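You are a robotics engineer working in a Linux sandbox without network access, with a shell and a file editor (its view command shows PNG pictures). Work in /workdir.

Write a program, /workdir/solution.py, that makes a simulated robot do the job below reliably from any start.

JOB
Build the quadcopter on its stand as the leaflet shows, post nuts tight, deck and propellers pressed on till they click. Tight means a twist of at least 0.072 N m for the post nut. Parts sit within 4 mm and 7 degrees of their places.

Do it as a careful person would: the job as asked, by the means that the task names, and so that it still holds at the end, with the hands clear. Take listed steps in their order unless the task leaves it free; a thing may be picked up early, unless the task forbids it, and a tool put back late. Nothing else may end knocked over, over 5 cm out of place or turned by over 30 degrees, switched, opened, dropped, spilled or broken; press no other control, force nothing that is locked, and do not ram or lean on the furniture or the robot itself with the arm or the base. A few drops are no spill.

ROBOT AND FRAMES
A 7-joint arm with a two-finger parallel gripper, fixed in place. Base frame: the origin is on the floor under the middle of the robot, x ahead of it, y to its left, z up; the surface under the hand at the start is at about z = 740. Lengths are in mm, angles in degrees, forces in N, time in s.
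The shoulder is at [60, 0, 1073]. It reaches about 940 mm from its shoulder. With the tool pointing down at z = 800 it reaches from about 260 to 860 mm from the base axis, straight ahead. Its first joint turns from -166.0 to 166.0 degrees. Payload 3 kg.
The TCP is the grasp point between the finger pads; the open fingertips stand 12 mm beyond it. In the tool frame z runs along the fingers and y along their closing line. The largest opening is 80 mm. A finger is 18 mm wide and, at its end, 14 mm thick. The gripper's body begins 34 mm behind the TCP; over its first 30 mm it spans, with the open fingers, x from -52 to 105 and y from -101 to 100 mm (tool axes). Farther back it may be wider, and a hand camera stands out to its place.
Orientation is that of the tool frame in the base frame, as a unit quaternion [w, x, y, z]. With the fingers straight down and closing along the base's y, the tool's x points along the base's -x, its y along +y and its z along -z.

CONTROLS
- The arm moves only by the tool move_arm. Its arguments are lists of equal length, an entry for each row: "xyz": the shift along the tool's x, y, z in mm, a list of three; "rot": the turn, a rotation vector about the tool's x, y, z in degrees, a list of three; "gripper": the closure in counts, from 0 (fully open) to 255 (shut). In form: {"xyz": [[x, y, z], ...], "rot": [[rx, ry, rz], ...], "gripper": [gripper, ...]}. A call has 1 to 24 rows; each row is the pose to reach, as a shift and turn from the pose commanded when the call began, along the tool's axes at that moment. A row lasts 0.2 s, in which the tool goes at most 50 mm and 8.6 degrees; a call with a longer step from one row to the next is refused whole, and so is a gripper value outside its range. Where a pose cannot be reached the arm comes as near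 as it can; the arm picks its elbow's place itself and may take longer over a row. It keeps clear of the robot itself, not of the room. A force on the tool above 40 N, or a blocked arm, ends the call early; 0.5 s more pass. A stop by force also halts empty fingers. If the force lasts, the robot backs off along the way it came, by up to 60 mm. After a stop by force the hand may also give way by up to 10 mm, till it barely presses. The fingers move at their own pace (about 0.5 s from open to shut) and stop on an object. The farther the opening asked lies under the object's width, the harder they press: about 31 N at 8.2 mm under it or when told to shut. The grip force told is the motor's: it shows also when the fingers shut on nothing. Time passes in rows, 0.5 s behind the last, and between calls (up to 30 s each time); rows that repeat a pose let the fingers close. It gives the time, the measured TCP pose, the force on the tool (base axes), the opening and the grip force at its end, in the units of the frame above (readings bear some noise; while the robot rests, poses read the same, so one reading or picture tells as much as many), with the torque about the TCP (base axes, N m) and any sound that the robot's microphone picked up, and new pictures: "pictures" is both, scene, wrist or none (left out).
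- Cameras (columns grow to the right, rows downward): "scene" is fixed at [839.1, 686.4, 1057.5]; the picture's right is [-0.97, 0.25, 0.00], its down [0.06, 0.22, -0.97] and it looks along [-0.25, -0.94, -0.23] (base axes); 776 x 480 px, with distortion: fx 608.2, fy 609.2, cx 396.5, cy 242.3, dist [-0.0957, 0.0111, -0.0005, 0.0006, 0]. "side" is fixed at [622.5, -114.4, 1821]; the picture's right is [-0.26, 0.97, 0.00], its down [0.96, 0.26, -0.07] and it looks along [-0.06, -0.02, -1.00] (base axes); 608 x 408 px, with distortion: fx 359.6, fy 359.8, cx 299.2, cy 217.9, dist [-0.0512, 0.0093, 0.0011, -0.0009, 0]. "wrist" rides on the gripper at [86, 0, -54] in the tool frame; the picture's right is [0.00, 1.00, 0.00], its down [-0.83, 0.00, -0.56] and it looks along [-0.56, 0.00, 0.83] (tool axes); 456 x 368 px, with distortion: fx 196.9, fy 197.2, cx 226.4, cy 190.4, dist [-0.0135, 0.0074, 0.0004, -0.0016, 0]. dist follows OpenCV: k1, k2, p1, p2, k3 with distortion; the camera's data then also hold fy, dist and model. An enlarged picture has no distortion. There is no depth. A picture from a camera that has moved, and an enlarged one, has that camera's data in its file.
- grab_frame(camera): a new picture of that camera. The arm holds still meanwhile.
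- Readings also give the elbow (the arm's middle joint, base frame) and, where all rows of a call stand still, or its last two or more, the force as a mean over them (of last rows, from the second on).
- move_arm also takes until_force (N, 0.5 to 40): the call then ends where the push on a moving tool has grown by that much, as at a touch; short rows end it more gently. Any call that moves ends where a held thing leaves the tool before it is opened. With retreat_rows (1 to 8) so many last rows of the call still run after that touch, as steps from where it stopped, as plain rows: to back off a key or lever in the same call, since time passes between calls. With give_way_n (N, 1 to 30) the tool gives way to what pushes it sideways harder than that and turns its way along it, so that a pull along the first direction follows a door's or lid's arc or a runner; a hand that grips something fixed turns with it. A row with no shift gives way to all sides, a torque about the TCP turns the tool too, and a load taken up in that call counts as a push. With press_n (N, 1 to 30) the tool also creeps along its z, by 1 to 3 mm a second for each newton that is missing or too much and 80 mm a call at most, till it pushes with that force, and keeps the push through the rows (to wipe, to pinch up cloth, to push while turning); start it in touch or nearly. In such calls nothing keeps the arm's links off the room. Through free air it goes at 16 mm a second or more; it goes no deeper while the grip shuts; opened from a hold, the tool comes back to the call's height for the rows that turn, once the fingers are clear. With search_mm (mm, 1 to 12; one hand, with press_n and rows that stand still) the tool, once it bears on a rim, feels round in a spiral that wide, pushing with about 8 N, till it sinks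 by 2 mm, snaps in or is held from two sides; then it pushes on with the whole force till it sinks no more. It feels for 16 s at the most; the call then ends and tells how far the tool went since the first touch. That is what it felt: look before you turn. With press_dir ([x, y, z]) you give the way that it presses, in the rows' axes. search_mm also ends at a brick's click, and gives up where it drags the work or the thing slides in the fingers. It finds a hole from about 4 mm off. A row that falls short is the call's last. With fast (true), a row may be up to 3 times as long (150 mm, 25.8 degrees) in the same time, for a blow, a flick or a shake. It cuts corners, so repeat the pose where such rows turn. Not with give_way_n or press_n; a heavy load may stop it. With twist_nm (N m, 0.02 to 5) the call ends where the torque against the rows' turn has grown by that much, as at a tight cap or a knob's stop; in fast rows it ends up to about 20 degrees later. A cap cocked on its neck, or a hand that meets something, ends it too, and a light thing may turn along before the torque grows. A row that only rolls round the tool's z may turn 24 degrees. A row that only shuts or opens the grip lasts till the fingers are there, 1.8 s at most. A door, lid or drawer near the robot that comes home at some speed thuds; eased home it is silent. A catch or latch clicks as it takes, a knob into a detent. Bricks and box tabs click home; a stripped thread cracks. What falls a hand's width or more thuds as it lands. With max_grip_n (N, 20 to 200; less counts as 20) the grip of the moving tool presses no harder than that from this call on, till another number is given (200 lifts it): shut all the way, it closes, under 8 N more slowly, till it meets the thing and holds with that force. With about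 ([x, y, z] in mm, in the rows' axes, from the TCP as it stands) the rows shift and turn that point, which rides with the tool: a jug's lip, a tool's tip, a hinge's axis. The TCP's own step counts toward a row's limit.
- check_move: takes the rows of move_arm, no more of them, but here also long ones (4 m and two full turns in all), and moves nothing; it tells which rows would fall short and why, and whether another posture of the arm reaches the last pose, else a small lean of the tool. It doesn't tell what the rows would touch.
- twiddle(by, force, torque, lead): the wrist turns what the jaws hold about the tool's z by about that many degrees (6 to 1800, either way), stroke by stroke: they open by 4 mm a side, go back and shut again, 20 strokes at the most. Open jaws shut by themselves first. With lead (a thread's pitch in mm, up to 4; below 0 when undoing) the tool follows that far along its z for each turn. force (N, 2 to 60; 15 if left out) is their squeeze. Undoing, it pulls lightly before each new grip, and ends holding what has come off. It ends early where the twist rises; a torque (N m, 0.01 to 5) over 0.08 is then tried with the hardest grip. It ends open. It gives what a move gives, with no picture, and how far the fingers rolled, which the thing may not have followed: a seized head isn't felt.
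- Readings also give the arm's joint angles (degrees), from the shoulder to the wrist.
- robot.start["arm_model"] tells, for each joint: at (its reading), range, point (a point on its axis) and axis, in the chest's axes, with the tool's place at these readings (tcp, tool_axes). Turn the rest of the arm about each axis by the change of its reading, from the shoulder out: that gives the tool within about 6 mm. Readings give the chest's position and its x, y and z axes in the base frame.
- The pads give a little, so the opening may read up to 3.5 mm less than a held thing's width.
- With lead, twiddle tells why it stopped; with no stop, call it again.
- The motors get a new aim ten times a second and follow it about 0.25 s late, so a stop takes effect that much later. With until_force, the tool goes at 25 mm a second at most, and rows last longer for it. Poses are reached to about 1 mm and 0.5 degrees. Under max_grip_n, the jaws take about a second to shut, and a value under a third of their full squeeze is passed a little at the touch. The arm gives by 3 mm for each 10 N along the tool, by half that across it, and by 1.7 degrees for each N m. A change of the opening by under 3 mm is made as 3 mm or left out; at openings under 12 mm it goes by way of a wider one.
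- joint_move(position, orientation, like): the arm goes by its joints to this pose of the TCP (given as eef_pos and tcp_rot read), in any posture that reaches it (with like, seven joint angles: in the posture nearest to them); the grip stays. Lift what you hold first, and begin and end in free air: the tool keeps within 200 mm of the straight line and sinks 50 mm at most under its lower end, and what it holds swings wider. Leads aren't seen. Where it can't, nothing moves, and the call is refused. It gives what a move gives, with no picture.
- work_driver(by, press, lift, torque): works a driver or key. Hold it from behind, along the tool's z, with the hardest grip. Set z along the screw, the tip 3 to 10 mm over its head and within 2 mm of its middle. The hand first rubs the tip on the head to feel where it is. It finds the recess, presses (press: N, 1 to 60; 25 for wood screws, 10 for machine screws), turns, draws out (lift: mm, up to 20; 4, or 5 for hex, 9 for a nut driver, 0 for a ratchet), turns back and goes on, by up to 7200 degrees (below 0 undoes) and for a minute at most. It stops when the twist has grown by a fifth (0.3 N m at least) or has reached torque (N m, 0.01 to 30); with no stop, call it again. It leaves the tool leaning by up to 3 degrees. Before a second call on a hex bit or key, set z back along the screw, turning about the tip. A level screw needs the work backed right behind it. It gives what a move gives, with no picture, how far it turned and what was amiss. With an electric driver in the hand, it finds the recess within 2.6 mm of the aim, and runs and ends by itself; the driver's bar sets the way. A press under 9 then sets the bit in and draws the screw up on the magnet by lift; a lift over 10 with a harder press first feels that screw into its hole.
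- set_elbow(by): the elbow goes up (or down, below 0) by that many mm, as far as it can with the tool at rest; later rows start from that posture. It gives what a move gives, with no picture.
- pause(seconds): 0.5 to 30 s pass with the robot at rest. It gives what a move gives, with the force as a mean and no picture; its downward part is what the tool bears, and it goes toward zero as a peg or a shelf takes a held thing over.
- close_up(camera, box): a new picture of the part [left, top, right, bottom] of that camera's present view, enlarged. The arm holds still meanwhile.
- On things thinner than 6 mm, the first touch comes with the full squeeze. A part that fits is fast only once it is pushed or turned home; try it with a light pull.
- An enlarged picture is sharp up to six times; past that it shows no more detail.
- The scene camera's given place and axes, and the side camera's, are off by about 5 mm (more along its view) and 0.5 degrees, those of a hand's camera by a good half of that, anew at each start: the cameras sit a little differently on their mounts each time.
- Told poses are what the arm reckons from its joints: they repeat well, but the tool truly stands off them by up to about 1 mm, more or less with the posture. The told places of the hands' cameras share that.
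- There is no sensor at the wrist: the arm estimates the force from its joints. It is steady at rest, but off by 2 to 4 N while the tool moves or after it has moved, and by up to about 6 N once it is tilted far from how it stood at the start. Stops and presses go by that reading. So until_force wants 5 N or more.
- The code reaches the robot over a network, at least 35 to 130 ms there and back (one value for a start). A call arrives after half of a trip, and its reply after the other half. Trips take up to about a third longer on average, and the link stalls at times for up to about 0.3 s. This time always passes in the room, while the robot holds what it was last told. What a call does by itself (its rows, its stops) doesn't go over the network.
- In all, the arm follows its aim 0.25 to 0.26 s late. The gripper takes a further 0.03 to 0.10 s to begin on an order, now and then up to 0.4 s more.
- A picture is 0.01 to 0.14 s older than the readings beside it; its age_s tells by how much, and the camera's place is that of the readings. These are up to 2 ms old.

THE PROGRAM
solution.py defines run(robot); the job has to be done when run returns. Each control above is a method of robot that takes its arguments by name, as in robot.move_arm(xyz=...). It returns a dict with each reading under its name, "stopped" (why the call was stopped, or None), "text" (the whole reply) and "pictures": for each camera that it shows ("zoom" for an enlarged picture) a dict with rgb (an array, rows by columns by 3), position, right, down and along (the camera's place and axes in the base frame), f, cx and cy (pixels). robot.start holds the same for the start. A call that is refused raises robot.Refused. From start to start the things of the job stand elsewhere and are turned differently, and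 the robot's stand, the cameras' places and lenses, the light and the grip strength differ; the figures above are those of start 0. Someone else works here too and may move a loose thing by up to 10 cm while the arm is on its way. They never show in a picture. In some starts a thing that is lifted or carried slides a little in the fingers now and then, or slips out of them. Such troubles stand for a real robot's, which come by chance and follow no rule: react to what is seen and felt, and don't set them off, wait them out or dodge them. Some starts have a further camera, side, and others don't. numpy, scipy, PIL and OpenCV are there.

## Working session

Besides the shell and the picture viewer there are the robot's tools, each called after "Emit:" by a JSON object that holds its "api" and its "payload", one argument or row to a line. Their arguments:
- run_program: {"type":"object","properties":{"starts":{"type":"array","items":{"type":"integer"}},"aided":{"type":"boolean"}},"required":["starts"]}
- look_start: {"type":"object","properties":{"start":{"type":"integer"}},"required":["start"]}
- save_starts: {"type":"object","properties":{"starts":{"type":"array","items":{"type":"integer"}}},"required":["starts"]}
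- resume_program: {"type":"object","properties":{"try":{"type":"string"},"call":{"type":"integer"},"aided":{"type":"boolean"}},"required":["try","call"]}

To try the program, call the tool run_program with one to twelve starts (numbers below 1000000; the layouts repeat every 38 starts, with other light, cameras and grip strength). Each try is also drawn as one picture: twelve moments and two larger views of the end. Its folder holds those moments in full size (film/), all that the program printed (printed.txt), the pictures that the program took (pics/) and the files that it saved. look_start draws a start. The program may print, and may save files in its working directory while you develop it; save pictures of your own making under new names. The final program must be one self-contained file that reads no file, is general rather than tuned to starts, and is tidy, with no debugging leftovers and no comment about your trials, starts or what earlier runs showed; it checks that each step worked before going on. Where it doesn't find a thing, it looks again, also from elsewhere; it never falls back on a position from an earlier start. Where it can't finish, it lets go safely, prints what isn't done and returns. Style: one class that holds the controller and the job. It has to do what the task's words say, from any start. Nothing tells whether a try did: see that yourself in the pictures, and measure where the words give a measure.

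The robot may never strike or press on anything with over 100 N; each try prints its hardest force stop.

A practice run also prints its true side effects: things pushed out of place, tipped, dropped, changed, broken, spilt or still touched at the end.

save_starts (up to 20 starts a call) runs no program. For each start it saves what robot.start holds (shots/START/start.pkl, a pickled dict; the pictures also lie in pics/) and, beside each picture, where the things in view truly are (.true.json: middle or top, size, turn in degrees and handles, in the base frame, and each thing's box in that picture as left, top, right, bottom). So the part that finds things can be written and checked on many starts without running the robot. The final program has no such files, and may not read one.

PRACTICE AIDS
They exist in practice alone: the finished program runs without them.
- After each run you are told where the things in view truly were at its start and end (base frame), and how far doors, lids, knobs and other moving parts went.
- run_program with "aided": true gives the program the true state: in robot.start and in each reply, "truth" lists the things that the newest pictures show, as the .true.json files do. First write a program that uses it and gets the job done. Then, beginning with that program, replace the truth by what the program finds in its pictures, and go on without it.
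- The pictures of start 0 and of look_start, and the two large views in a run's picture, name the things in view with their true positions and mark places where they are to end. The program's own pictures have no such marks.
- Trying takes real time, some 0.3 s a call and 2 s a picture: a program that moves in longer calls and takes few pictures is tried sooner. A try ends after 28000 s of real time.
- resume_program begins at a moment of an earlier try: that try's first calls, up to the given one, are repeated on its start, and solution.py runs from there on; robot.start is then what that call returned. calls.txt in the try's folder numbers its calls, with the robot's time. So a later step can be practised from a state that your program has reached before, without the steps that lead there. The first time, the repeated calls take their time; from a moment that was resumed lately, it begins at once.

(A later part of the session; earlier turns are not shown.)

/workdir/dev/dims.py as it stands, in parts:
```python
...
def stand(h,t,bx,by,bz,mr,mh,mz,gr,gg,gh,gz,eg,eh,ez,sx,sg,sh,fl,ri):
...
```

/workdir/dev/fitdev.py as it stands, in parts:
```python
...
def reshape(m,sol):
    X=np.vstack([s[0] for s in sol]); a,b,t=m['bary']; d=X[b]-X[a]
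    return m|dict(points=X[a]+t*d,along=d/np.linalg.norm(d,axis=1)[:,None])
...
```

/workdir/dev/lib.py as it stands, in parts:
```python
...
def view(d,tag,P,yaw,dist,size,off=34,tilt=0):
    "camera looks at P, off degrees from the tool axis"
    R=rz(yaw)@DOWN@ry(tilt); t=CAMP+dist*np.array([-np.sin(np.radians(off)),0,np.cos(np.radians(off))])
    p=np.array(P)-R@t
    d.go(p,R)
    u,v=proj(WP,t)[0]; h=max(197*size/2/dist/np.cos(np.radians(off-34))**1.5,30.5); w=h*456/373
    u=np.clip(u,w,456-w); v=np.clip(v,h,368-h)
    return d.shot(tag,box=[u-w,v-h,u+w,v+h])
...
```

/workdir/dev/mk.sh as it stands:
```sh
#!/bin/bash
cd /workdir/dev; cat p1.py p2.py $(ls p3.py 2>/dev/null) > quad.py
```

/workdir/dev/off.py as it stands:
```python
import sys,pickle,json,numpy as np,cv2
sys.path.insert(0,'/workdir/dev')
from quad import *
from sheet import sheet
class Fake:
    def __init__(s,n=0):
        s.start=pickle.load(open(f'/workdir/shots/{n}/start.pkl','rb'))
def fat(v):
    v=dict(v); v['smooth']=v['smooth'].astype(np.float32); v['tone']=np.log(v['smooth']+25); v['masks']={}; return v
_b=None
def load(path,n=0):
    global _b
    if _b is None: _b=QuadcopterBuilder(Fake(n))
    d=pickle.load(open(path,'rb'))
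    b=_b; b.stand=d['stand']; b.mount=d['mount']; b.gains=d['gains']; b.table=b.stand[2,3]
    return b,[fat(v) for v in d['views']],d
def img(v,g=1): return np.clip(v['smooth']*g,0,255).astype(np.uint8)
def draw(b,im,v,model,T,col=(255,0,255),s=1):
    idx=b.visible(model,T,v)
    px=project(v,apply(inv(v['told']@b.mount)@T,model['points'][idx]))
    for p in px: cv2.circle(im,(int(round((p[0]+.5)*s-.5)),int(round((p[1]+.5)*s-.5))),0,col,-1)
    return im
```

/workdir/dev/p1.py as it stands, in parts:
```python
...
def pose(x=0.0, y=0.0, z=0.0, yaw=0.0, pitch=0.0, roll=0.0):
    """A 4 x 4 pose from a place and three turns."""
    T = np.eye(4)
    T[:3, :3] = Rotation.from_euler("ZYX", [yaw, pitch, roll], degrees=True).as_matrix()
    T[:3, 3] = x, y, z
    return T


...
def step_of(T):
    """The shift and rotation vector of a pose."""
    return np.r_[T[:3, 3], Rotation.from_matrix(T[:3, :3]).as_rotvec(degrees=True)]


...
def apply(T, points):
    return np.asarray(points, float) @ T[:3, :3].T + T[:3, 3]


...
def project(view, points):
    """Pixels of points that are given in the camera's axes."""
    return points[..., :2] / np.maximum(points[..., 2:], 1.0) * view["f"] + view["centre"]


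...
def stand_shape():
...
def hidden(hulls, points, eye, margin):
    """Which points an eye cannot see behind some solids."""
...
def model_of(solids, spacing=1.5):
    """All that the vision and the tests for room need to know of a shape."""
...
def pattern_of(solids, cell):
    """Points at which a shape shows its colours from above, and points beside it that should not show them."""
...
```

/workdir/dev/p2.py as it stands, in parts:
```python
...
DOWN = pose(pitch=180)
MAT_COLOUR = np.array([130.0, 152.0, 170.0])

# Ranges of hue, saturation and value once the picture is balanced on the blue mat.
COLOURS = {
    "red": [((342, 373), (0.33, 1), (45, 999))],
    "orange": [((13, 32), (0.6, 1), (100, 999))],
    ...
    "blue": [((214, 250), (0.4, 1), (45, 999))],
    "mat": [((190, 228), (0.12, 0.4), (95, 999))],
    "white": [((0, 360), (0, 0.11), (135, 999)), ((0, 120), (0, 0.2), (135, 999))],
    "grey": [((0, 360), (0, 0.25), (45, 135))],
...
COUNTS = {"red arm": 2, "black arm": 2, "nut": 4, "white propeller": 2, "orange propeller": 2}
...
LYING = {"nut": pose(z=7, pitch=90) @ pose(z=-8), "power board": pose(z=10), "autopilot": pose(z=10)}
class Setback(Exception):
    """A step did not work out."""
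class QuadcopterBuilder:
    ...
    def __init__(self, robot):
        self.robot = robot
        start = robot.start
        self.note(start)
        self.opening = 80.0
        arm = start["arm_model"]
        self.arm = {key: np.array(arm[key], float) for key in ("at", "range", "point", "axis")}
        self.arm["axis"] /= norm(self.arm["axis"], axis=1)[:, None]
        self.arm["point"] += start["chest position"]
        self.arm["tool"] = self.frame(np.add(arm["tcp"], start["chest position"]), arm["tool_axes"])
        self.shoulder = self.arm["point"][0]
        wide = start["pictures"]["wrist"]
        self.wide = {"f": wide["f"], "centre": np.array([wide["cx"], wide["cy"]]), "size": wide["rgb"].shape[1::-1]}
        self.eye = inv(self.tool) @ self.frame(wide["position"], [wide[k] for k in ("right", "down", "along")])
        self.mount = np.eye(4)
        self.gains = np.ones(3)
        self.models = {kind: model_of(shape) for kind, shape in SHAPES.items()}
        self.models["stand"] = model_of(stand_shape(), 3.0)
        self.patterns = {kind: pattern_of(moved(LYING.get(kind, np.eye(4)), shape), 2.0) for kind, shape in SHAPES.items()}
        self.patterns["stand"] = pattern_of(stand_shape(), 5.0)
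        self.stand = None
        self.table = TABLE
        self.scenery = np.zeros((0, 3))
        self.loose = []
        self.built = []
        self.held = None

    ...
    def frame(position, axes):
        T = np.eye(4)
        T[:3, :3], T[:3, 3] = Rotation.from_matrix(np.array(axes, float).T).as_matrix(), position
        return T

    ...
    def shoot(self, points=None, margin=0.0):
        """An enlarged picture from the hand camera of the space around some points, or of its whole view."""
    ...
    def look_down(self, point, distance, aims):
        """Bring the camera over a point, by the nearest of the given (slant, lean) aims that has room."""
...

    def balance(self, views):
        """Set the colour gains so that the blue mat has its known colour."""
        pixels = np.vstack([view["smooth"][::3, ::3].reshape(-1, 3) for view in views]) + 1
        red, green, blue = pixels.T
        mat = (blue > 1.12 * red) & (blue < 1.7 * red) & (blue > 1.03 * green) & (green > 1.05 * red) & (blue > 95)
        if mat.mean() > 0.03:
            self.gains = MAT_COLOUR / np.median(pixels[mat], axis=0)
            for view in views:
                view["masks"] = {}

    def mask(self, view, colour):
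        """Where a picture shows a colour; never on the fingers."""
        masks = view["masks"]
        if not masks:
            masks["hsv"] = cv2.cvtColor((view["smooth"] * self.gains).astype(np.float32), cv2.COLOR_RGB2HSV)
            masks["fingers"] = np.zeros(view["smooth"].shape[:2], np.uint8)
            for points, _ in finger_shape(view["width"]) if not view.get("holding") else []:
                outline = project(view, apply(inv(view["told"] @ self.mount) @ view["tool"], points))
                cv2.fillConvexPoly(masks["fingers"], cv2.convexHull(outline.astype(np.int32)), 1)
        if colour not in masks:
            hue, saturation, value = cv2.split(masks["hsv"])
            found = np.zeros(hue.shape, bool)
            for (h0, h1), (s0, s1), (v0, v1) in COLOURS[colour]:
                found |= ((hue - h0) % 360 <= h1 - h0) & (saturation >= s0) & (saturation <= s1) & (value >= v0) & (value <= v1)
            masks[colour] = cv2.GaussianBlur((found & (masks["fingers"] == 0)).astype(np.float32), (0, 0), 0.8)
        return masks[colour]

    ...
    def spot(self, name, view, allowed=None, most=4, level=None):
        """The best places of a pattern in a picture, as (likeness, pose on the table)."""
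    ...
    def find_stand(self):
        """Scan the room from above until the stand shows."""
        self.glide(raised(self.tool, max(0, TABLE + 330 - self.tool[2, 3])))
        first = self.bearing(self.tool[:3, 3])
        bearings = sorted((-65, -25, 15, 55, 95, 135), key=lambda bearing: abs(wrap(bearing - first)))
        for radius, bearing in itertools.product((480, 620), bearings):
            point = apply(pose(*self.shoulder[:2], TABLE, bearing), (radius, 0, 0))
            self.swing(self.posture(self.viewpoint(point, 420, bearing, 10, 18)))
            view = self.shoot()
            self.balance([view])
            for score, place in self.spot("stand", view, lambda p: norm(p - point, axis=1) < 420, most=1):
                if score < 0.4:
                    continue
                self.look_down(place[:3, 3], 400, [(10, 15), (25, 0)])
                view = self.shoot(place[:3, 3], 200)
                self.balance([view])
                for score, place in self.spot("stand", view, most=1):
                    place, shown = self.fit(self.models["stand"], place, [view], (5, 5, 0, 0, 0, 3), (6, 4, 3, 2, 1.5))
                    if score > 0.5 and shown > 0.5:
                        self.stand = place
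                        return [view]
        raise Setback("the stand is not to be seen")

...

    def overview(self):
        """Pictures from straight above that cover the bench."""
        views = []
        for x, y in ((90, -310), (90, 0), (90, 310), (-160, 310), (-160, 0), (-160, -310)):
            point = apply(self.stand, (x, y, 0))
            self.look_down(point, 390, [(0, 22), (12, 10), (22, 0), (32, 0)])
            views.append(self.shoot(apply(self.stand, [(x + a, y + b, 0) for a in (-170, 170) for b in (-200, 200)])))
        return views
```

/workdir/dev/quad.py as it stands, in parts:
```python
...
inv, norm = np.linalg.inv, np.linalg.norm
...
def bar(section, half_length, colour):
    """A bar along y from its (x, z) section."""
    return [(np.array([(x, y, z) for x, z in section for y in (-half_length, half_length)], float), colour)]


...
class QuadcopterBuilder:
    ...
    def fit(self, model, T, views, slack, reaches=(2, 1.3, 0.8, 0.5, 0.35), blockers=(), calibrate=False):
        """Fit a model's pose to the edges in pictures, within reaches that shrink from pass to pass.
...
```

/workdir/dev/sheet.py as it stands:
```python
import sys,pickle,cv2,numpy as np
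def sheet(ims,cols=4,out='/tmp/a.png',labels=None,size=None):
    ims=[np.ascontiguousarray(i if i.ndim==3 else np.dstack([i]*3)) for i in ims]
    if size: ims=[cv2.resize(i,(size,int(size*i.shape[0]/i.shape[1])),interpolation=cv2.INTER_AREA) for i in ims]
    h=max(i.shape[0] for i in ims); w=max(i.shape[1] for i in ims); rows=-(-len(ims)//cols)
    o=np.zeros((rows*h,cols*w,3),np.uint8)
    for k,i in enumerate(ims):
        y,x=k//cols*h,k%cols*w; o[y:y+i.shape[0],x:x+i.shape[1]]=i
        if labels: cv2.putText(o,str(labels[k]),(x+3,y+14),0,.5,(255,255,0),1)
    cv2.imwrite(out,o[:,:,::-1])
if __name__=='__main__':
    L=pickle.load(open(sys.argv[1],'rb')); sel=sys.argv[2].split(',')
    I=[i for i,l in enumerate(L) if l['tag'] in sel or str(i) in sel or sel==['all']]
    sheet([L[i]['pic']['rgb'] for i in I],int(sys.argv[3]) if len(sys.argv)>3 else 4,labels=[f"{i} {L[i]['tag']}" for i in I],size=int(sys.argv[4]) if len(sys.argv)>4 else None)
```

```bash
cd /workdir/dev; cat >> off.py <<'E'
def mosaic(b,vs,s=0.6,X=(300,-480),Y=(-620,620),z=0):
    xs=np.arange(X[0],X[1],-1/s)[::-1]; ys=np.arange(Y[0],Y[1],1/s)
    gx,gy=np.meshgrid(xs,ys,indexing='ij')
    P=apply(b.stand,np.c_[gx.ravel(),gy.ravel(),np.full(gx.size,z)])
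    out=np.zeros((gx.size,3),np.uint8); best=np.full(gx.size,1e9)
    for v in vs:
        cam=v['told']@b.mount
        px=project(v,apply(inv(cam),P)).astype(np.float32)
        ok=(px>1).all(1)&(px[:,0]<454)&(px[:,1]<371)
        d=norm(P[:,:2]-cam[:2,3],axis=1); m=ok&(d<best)
        im=cv2.remap(img(v,b.gains),px.reshape(*gx.shape,2),None,cv2.INTER_LINEAR).reshape(-1,3)
        out[m]=im[m]; best[m]=d[m]
    return out.reshape(*gx.shape,3)
E
cat > /tmp/t.py <<'E'
from off import *
ims=[];L=[0,1,2,4,5,6,8,9,10]
for n in L:
    b,vs,d=load(f'/workdir/runs/008_start{n}/survey.pkl')
    ims.append(mosaic(b,vs[1:],0.52))
sheet(ims,3,labels=L)
E
./py /tmp/t.py; ls ../runs/008_start0 ../runs/008_start0/pics | head -40; stat -c '%y %n' ../runs/008_start*/printed.txt
```

```text
../runs/008_start0:
calls.txt
film
film.png
pics
printed.txt
solution.py
survey.pkl

../runs/008_start0/pics:
000_scene.json
000_scene.png
000_side.json
000_side.png
000_wrist.json
000_wrist.png
004_zoom.json
004_zoom.png
007_zoom.json
007_zoom.png
009_zoom.json
009_zoom.png
012_zoom.json
012_zoom.png
014_zoom.json
014_zoom.png
018_zoom.json
018_zoom.png
020_zoom.json
020_zoom.png
022_zoom.json
022_zoom.png
026_zoom.json
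026_zoom.png
028_zoom.json
028_zoom.png
031_zoom.json
031_zoom.png
033_zoom.json
033_zoom.png
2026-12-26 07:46:50.825114649 +0000 ../runs/008_start0/printed.txt
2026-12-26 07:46:28.797113843 +0000 ../runs/008_start1/printed.txt
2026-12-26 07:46:41.677114314 +0000 ../runs/008_start10/printed.txt
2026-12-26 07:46:29.341113863 +0000 ../runs/008_start11/printed.txt
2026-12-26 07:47:09.917115346 +0000 ../runs/008_start2/printed.txt
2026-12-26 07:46:36.713114133 +0000 ../runs/008_start3/printed.txt
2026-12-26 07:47:11.841115417 +0000 ../runs/008_start4/printed.txt
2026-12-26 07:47:11.481115403 +0000 ../runs/008_start5/printed.txt
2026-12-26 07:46:56.217114846 +0000 ../runs/008_start6/printed.txt
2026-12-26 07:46:39.113114220 +0000 ../runs/008_start7/printed.txt
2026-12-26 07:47:14.345115508 +0000 ../runs/008_start8/printed.txt
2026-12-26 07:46:53.705114754 +0000 ../runs/008_start9/printed.txt
```

View /tmp/a.png

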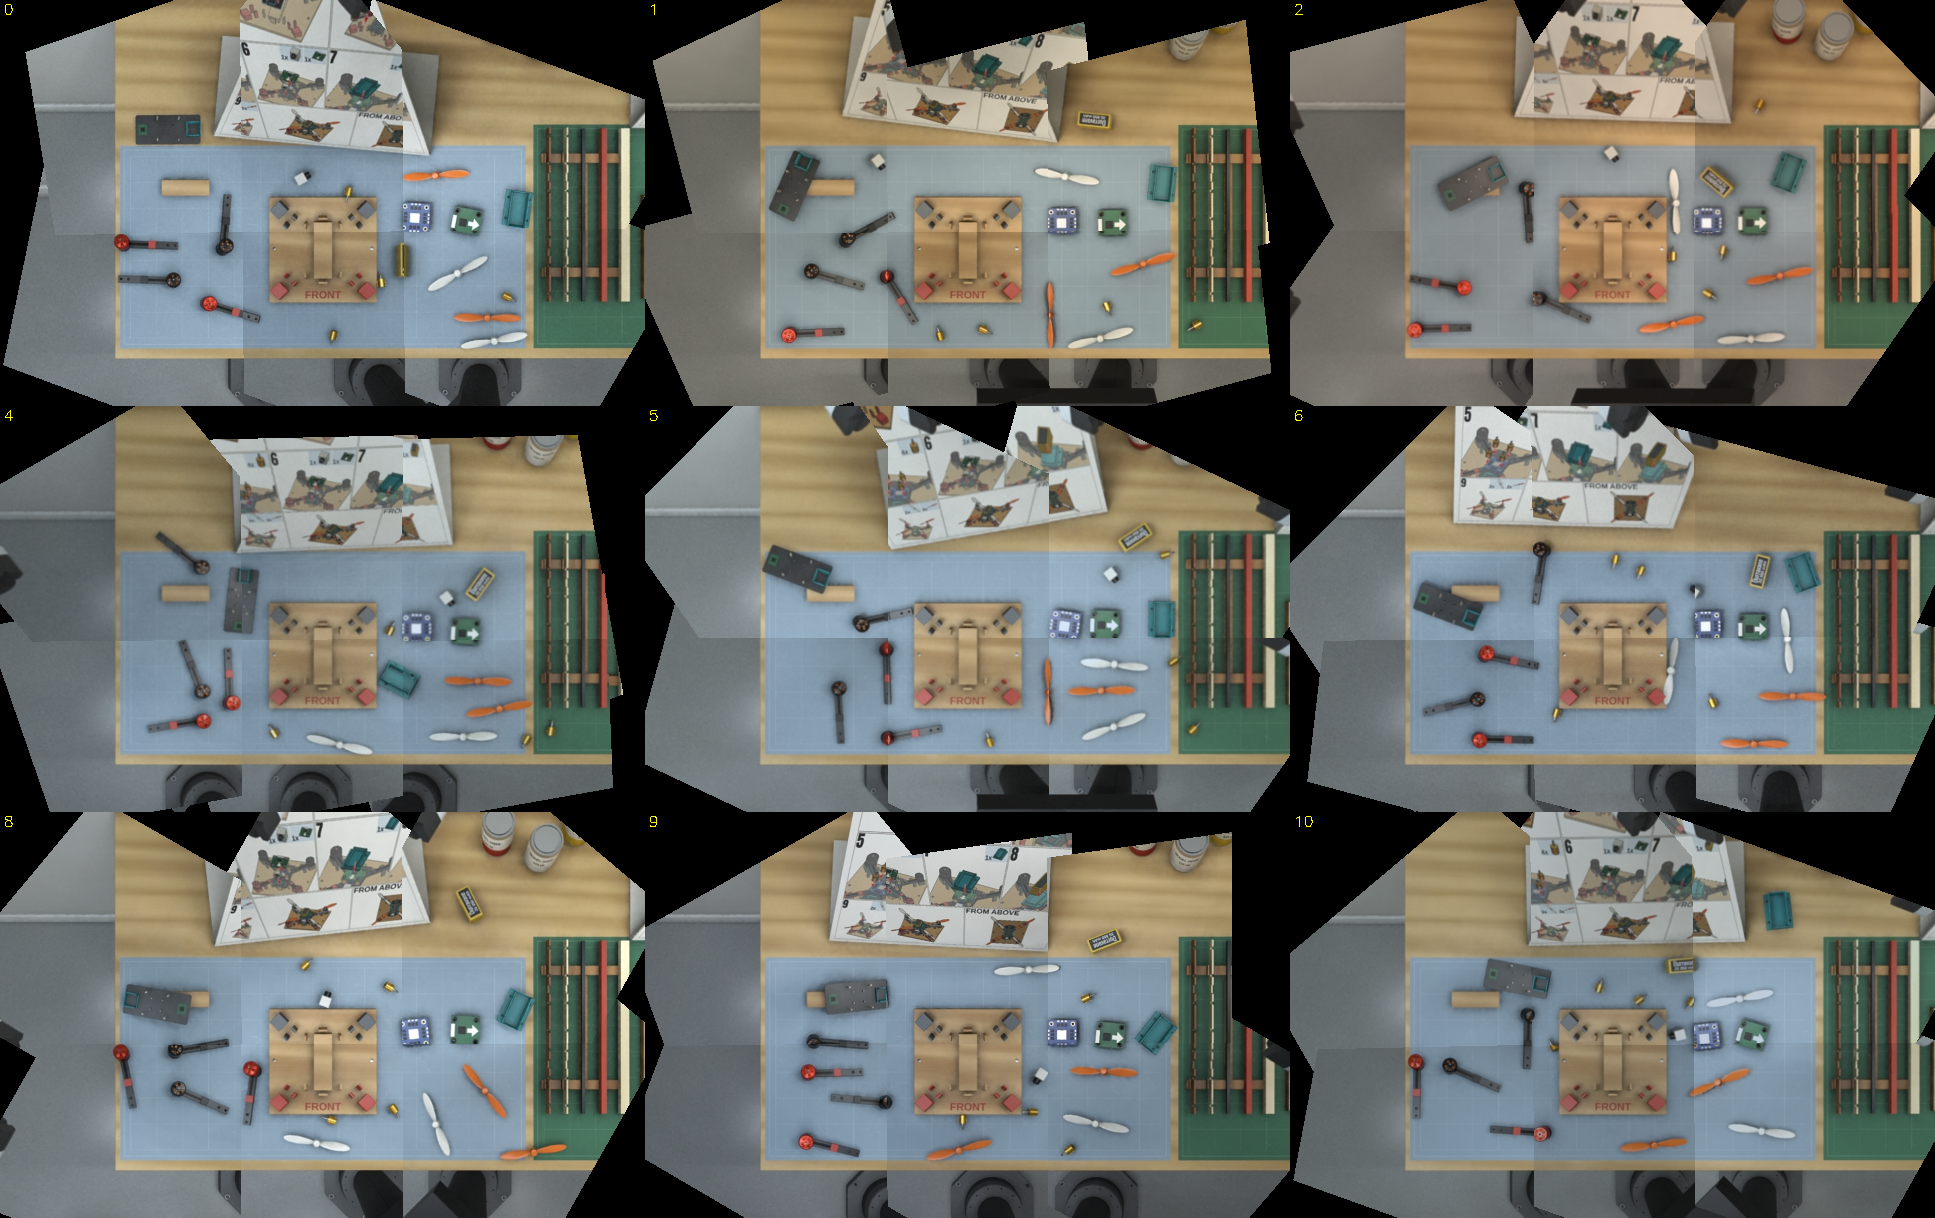

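```bash
cd /workdir/dev; cat > /tmp/t.py <<'E'
from off import *
from PIL import Image
ims=[]
def leaf(w=208,d=190,h=262): return bar([(0,0),(-d,0),(-d/2,h)],w,'white')
m=model_of(leaf(),6)
b,vs,d=load('/workdir/runs/008_start2/survey.pkl')
T=b.stand@pose(-248,20,0,-1.5)
for v in vs[4:7]:
    ims.append(draw(b,img(v),v,m,T))
st=Fake(2).start
for k in st['pictures']:
    p=st['pictures'][k]
    im=p['rgb'].copy()
    cam=b.frame(p['position'],[p[a] for a in('right','down','along')])
    P=apply(inv(cam)@T,m['points']); P=P[P[:,2]>10]
    if len(P):
        px=cv2.projectPoints(P,np.zeros(3),np.zeros(3),np.array([[p['f'],0,p['cx']],[0,p['f'],p['cy']],[0,0,1.]]),np.array(p.get('dist',[0]*5),float))[0][:,0]
        for q in px:
            if abs(q).max()<2000: cv2.circle(im,(int(q[0]),int(q[1])),1,(255,0,255),-1)
    ims.append(im)
sheet(ims,3,size=620)
E
./py /tmp/t.py
```

```text
(no output)
```

View /tmp/a.png

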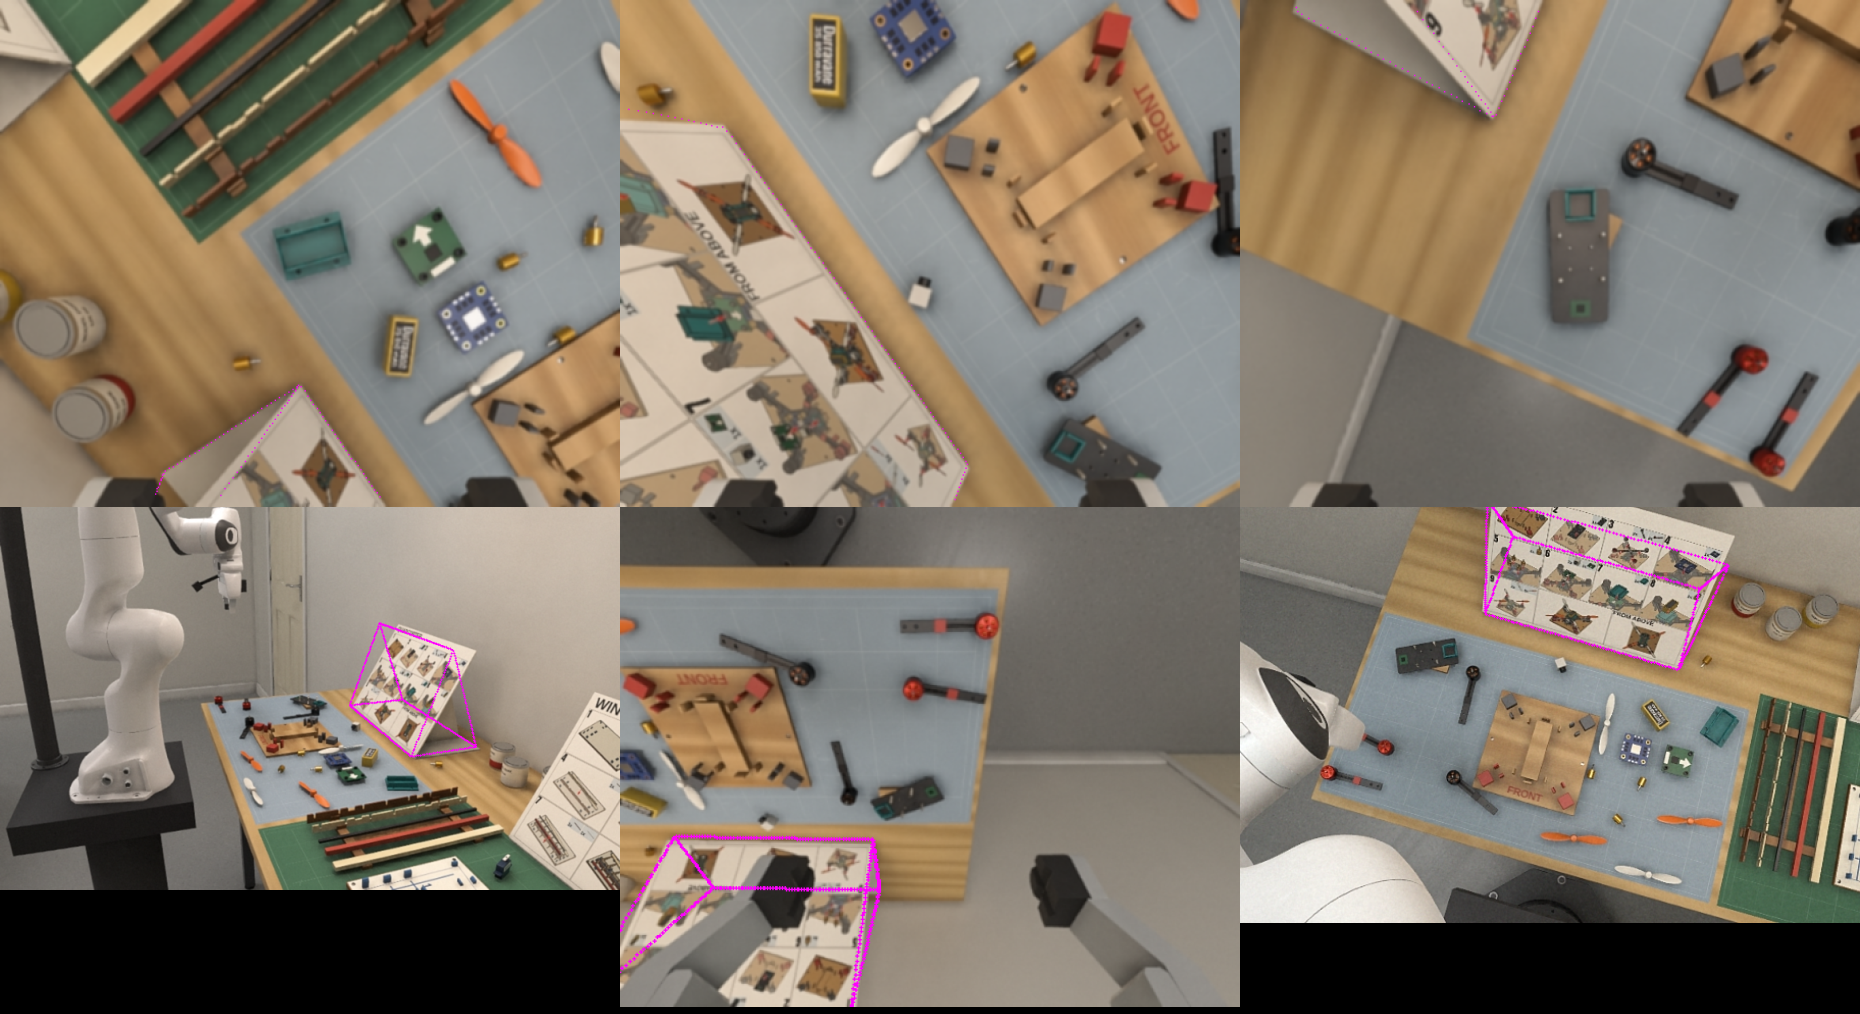

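```bash
cd /workdir/dev; cat > /tmp/t.py <<'E'
from off import *
from scipy.optimize import minimize
def leaf(w,d,h): return bar([(0,0),(-d,0),(-d,h)],w,'white')
b,vs,d=load('/workdir/runs/008_start2/survey.pkl')
T0=b.stand@pose(-248,20,0,-1.5)
for w in (204,206,208,210):
  for dd,h in ((180,257),(185,262),(185,250),(190,257)):
    m=model_of(leaf(w,dd,h),6)
    T,sh=b.fit(m,T0,vs[1:],(10,10,0,0,0,3),(8,5,3,2,1.5,1))
    print(w,dd,h,round(sh,2),step_of(inv(b.stand)@T).round(1))
# finger colour vs mat colour
for n in (0,1,2,4,5,6,7,8,9,10,11):
    b,vs,d=load(f'/workdir/runs/008_start{n}/survey.pkl')
    ring=apply(b.stand,[(r*np.cos(a),r*np.sin(a),0) for r in(150,170) for a in np.arange(0,6.28,.05)])
    out=[]
    for v in vs[:1]+[vs[2],vs[5]]:
        px=project(v,apply(inv(v['told']@b.mount),ring)); px=px[(px>0).all(1)&(px[:,0]<455)&(px[:,1]<372)].astype(int)
        out.append(np.median(v['smooth'][px[:,1],px[:,0]],axis=0).round())
    p=vs[0]['smooth'].reshape(-1,3)+1; p=p[p.min(1)>60]; r=p[:,2]/p[:,0]; lo,hi=np.percentile(r,[75,95])
    print(n,*out,np.median(p[(r>lo)&(r<hi)],axis=0).round())
E
./py /tmp/t.py
```

```text
204 180 257 0.64 [-248.3   23.8    0.     0.    -0.    -1.8]
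204 185 262 0.65 [-248.3   23.8    0.     0.     0.    -1.8]
204 185 250 0.54 [-248.4   21.5    0.     0.     0.    -1.8]
204 190 257 0.6 [-248.3   21.9    0.     0.    -0.    -1.8]
206 180 257 0.59 [-248.4   19.5   -0.     0.    -0.    -1.8]
206 185 262 0.59 [-248.4   19.4   -0.     0.     0.    -1.8]
206 185 250 0.62 [-248.4   21.8    0.     0.    -0.    -1.8]
206 190 257 0.63 [-248.4   21.8    0.     0.    -0.    -1.8]
208 180 257 0.66 [-248.4   19.7    0.     0.    -0.    -1.8]
208 185 262 0.65 [-248.4   19.7    0.     0.    -0.    -1.8]
208 185 250 0.66 [-248.4   19.8    0.     0.    -0.    -1.8]
208 190 257 0.66 [-248.4   19.8    0.     0.    -0.    -1.8]
210 180 257 0.71 [-248.5   17.8    0.     0.     0.    -1.8]
210 185 262 0.73 [-248.5   17.8    0.     0.     0.    -1.8]
210 185 250 0.73 [-248.5   17.8    0.     0.     0.    -1.8]
210 190 257 0.73 [-248.5   17.8    0.     0.     0.    -1.8]
0 [129. 141. 146.] [126. 138. 142.] [135. 147. 152.] [128. 142. 147.]
1 [143. 153. 153.] [136. 147. 148.] [151. 164. 165.] [139. 152. 153.]
2 [135. 140. 142.] [149. 154. 155.] [145. 151. 153.] [132. 140. 143.]
4 [154. 169. 176.] [151. 166. 174.] [146. 159. 166.] [151. 167. 176.]
5 [152. 162. 166.] [163. 175. 180.] [172. 185. 190.] [156. 170. 175.]
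6 [132. 151. 166.] [133. 151. 166.] [141. 159. 175.] [131. 150. 166.]
7 [140. 155. 164.] [139. 154. 163.] [152. 167. 177.] [138. 154. 163.]
8 [109. 129. 139.] [125. 147. 157.] [124. 147. 158.] [107. 128. 138.]
9 [127. 149. 165.] [122. 144. 160.] [127. 152. 168.] [124. 148. 165.]
10 [171. 187. 194.] [151. 164. 170.] [159. 172. 179.] [172. 188. 196.]
11 [127. 145. 161.] [132. 152. 169.] [144. 164. 184.] [124. 143. 160.]
```

```bash
cd /workdir/dev; python - <<'E'
s=open('p2.py').read()
old=s[s.index("    def balance(self, views):"):s.index("    def mask(self, view, colour):")]
new='''    def balance(self, view):
        """Set the colour gains so that the mat, the bluest large thing in a picture, has its known colour."""
        pixels = view["smooth"][::3, ::3].reshape(-1, 3)
        pixels = pixels[pixels.min(1) > 60]
        if len(pixels) > 500:
            order = np.argsort(pixels[:, 2] / pixels[:, 0])
            self.gains = MAT_COLOUR / np.median(pixels[order[int(0.75 * len(order)):int(0.95 * len(order))]], axis=0)
            view["masks"] = {}

'''
s=s.replace(old,new).replace("self.balance([view])","self.balance(view)")
s=s.replace('''    "mat": [((190, 228), (0.12, 0.4), (95, 999))],
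''','''    "mat": [((180, 240), (0.08, 0.5), (55, 999))],
    "table": [((20, 58), (0.2, 0.85), (40, 999))],
''')
s=s.replace('''        self.patterns["stand"] = pattern_of(stand_shape(), 5.0)
''','''        self.patterns["stand"] = pattern_of(stand_shape(), 5.0)
        self.models["leaflet"] = model_of(bar([(0, 0), (-185, 0), (-185, 260)], 210, None), 6.0)
''')
old=s[s.index("    def overview(self):"):]
s=s.replace(old,'')
open('p2.py','w').write(s)
E
cat > p3.py <<'E'
    def overview(self, height=390.0):
        """Pictures from above that cover the bench around the stand."""
        views = []
        for x, y in ((90, -310), (90, 0), (90, 310), (-160, 310), (-160, 0), (-160, -310)):
            self.look_down(apply(self.stand, (x, y, 0)), height, [(0, 22), (12, 10), (22, 0), (22, -15), (32, -15)])
            views.append(self.shoot(apply(self.stand, [(x + a, y + b, 0) for a in (-170, 170) for b in (-200, 200)])))
        return views

    def sample(self, view, image, points):
        """An image's values where a picture shows some points; -1 where it does not show them."""
        pixels = project(view, apply(inv(view["told"] @ self.mount), points)).astype(np.float32)
        values = cv2.remap(image.astype(np.float32), pixels, None, cv2.INTER_NEAREST, borderValue=-1)
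        fingers = cv2.remap(view["masks"]["fingers"], pixels, None, cv2.INTER_NEAREST)
        return np.where(fingers, -1, values)

    def outline(self, view, things, grow):
        """Where a picture shows some things."""
        image = np.zeros(view["smooth"].shape[:2], np.uint8)
        for thing in things:
            local = inv(view["told"] @ self.mount) @ thing["pose"]
            for points, _ in self.models[thing["kind"]]["solids"]:
                points = apply(local, points)
                if points[:, 2].min() > 5:
                    cv2.fillConvexPoly(image, cv2.convexHull(project(view, points).astype(np.int32)), 1)
        return cv2.dilate(image, np.ones((2 * grow + 1,) * 2, np.uint8)) > 0

    def chart(self, views):
        """Map the table and its two mats, and find the leaflet as the large thing that hides them from all sides."""
        seen = {colour: np.max([self.sample(view, self.mask(view, colour), apply(self.stand, GRID)) for view in views],
                               axis=0) for colour in ("mat", "green", "table")}
        bare = np.max(list(seen.values()), axis=0)
        self.regions = {"mat": span_of(seen["mat"] > 0.5, seen["table"] > 0.5), "green": span_of(seen["green"] > 0.5)}
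        self.regions["table"] = span_of((seen["table"] > 0.5) | self.regions["mat"] | self.regions["green"])
        return seen, bare
E
cat > /tmp/t.py <<'E'
from off import *
ims=[]
GRID=np.dstack([*np.meshgrid(np.arange(-520,300,4.),np.arange(-600,620,4.),indexing='ij'),np.zeros((205,305))])
for n in (0,1,2,4,5,6,7,8,9,10,11):
    b,vs,d=load(f'/workdir/runs/008_start{n}/survey.pkl')
    b.balance(vs[0])
    seen={c:np.max([b.sample(v,b.mask(v,c),apply(b.stand,GRID)) for v in vs],axis=0) for c in ('table','green','mat')}
    im=np.dstack([np.clip(x,0,1) for x in seen.values()])*255; im[seen['mat']<0]=90
    ims.append(im.astype(np.uint8))
sheet(ims,4,size=450)
E
./mk.sh; ./py /tmp/t.py
```

```text
(no output)
```

View /tmp/a.png

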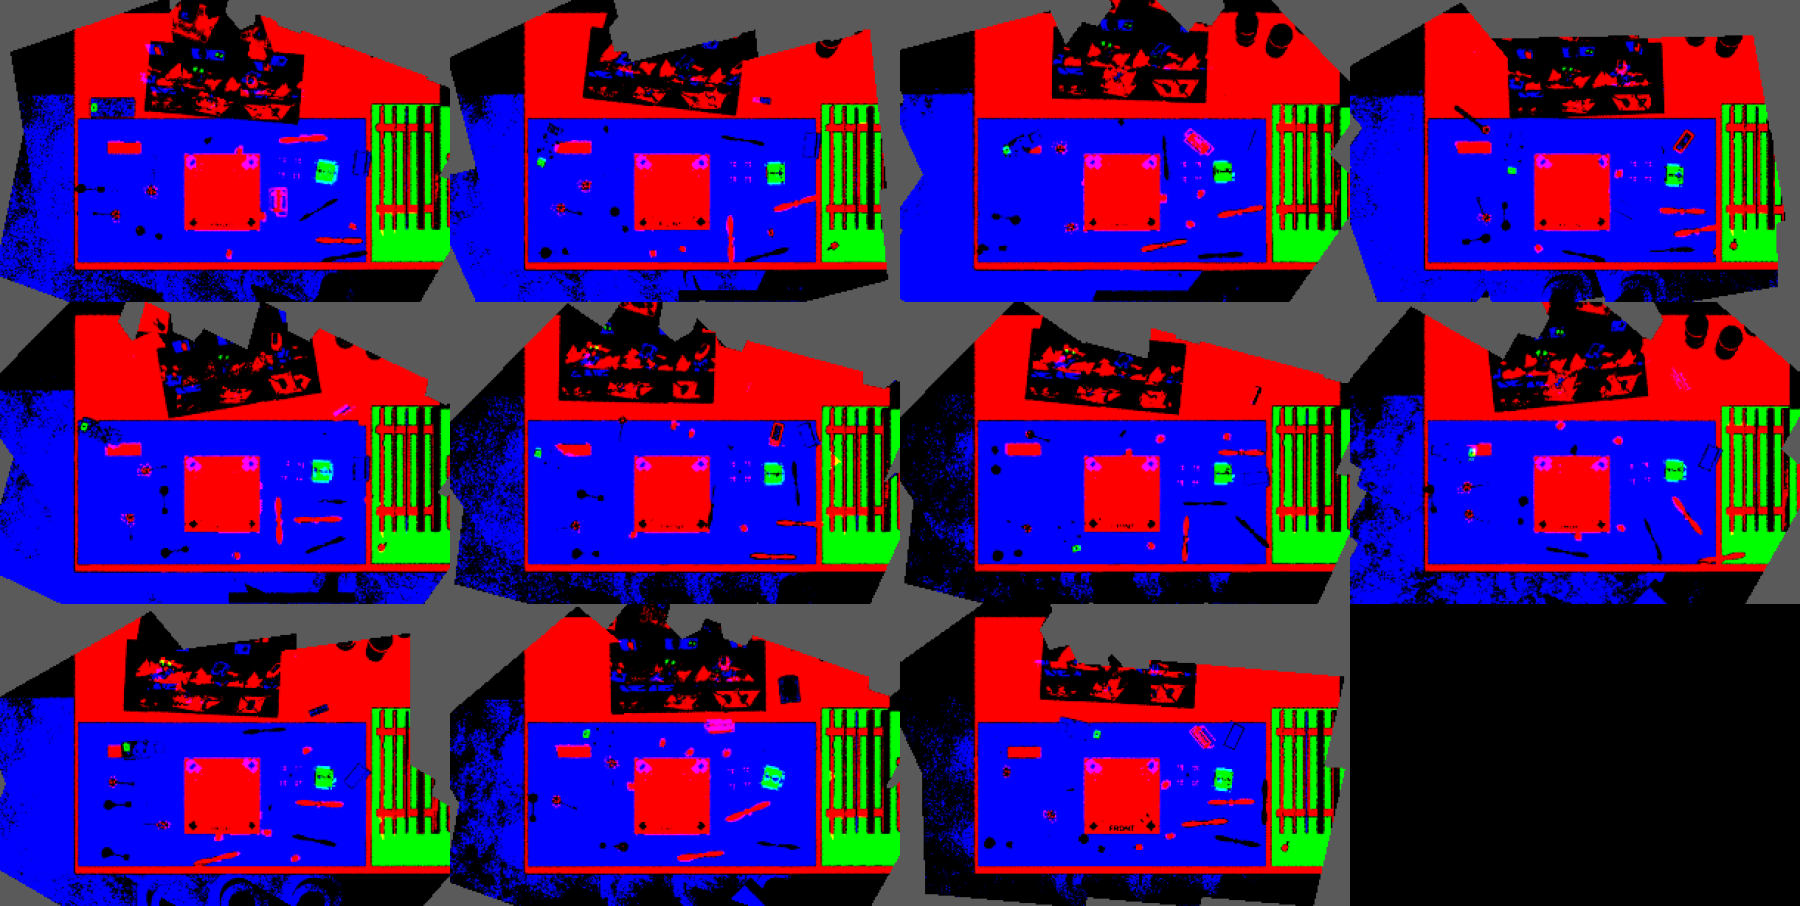

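```bash
cd /workdir/dev; python - <<'E'
s=open('p1.py').read()
s+='''

def span_of(image, least=300):
    """The convex outline of the large patches of a map, filled."""
    _, labels, stats, _ = cv2.connectedComponentsWithStats(image.astype(np.uint8))
    cells = np.argwhere(image & (stats[labels, cv2.CC_STAT_AREA] > least))[:, ::-1]
    span = np.zeros(image.shape, np.uint8)
    if len(cells):
        cv2.fillConvexPoly(span, cv2.convexHull(cells.astype(np.int32)), 1)
    return span > 0


def grown(image, cells):
    """A map grown, or shrunk, by some cells."""
    change = cv2.dilate if cells > 0 else cv2.erode
    return change(image.astype(np.uint8), np.ones((2 * abs(cells) + 1,) * 2, np.uint8)) > 0
'''
open('p1.py','w').write(s)
s=open('p2.py').read()
s=s.replace('''MAT_COLOUR = np.array([130.0, 152.0, 170.0])
''','''MAT_COLOUR = np.array([130.0, 152.0, 170.0])
# The map of the bench: cells around the stand, in the stand's axes (x to its front).
CELL = 4.0
GRID = np.mgrid[-560:400:CELL, -660:660:CELL, 0:1].transpose(1, 2, 3, 0)[:, :, 0]
''')
open('p2.py','w').write(s)
E
cat > p3.py <<'E'
    def overview(self):
        """Pictures from above that cover the bench around the stand: enlarged ones, and whole ones."""
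        near, wide = [], []
        for x, y in ((90, -310), (90, 0), (90, 310), (-160, 310), (-160, 0), (-160, -310)):
            self.look_down(apply(self.stand, (x, y, 0)), 390, [(0, 22), (12, 10), (22, 0), (22, -15), (35, -15)])
            near.append(self.shoot(apply(self.stand, [(x + a, y + b, 0) for a in (-170, 170) for b in (-200, 200)])))
            wide.append(self.shoot())
        return near, wide

    def sample(self, view, image, height=0.0):
        """An image's values where a picture shows the map's cells at a height; -1 where it does not show them."""
        local = apply(inv(view["told"] @ self.mount) @ self.stand, GRID + (0, 0, height))
        image = np.where(view["masks"]["fingers"], -1, image).astype(np.float32)
        return cv2.remap(image, project(view, local).astype(np.float32), None, cv2.INTER_NEAREST, borderValue=-1)

    def within(self, region, points):
        """Which points lie in a region of the map."""
        cells = np.round((apply(inv(self.stand), points) - GRID[0, 0])[..., :2] / CELL).astype(int)
        cells = np.clip(cells, 0, np.array(region.shape) - 1)
        return region[cells[..., 0], cells[..., 1]]

    def outline(self, view, things):
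        """Where a picture shows some things."""
        image = np.zeros(view["smooth"].shape[:2], np.uint8)
        for thing in things:
            local = inv(view["told"] @ self.mount) @ thing["pose"]
            for points, _ in self.models[thing["kind"]]["solids"]:
                points = apply(local, points)
                if points[:, 2].min() > 5:
                    cv2.fillConvexPoly(image, cv2.convexHull(project(view, points).astype(np.int32)), 1)
        return image > 0

    def chart(self, views):
        """Map the table and its mats, and find the leaflet: the outline that hides the table from every side."""
        seen = {colour: np.max([self.sample(view, self.mask(view, colour)) for view in views], axis=0)
                for colour in ("mat", "green", "table")}
        green = span_of(seen["green"] > 0.5)
        table = span_of((seen["table"] > 0.5) | green)
        self.regions = {"table": table, "green": green, "mat": span_of((seen["mat"] > 0.5) & grown(table, -2), 3000)}
        bare = np.max(list(seen.values()), axis=0)
        covered = np.where(table & (bare >= 0), 1 - 2 * bare, 0).astype(np.float32)
        tries = []
        for yaw in np.arange(-40, 40, 1.5):
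            kernel = np.zeros((141, 141), np.float32)
            for out, sign in ((-6, 1), (6, -1)):
                rim = apply(pose(yaw=yaw), [(x, y * (210 + out), 0) for x, y in ((-90, -1), (out, -1), (out, 1), (-90, 1))])
                cv2.polylines(kernel, [np.round(rim[:, 1::-1] / CELL + 70).astype(np.int32)], False, sign, 2)
            score = cv2.filter2D(covered, -1, kernel / np.abs(kernel).sum(), borderType=cv2.BORDER_CONSTANT)
            tries.append((score.max(), *GRID.reshape(-1, 3)[score.argmax()], yaw))
        score, *place = max(tries)
        if score < 0.35:
            raise Setback("the leaflet is not to be seen")
        self.leaflet = self.fit(self.models["leaflet"], self.stand @ pose(*place), views, (5, 5, 0, 0, 0, 1), (6, 4, 3))[0]
        return score

    def candidates(self, kind, views, allowed):
        """Places where pictures seem to show a loose part of a kind, as (score, pose)."""
        found = []
        for view in views:
            eye = apply(inv(self.leaflet), view["told"][:3, 3])
            clear = lambda points: allowed(points) & ~hidden(self.models["leaflet"]["hulls"],
                                                             apply(inv(self.leaflet), points), eye, 3)
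            for score, place in self.spot(kind, view, clear, COUNTS.get(kind, 1) + 1):
                if score > 0.3:
                    place, shown = self.fit(self.models[kind], place @ LYING.get(kind, np.eye(4)), [view], (3, 3, 3, 4, 4, 4), (3, 2, 1.5, 1))
                    found.append((score, shown, place))
        return found
E
cat > /tmp/t.py <<'E'
from off import *
import time,glob
K={'frame plate':'plate','red motor arm':'red arm','black motor arm':'black arm','power board':'power board','autopilot board':'autopilot','flight camera':'camera','small battery':'battery','post nut':'nut','battery deck':'deck','orange propeller':'orange propeller','white propeller':'white propeller'}
def truth(n):
    T={}
    for f in glob.glob(f'/workdir/shots/{n}/pics/*.true.json'):
        d=json.load(open(f))
        return d
print(str(truth(0))[:600])
E
./mk.sh; ./py /tmp/t.py; cat ../runs/008_start0/printed.txt | cut -c1-200
```

```text
{'time_s': 0.0, 'things': [{'name': 'frame plate', 'centre': [934.0, -111.0, 749.0], 'size': [56.0, 124.0, 19.0], 'yaw': -45.0, 'tilt': 0, 'foot_top_z': [740.0, 759.0], 'box': [268, 279, 299, 299]}, {'name': 'red motor arm', 'centre': [806.0, 75.0, 755.0], 'size': [119.0, 28.0, 31.0], 'yaw': 43.0, 'tilt': 0, 'foot_top_z': [740.0, 771.0], 'box': [352, 268, 363, 280]}, {'name': 'red motor arm', 'centre': [604.0, 51.0, 755.0], 'size': [119.0, 28.0, 31.0], 'yaw': 28.0, 'tilt': 0, 'foot_top_z': [740.0, 771.0], 'box': [360, 200, 379, 239]}, {'name': 'black motor arm', 'centre': [755.0, 119.0, 755.0]
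stand [ 560.2 -158.2  740.7] 134.9 mount [-0.24 -3.19  5.97 -0.18 -0.    0.31] 0.88 [ 0.5  7.4 17.  14.7] [1.   1.07 1.15]
```

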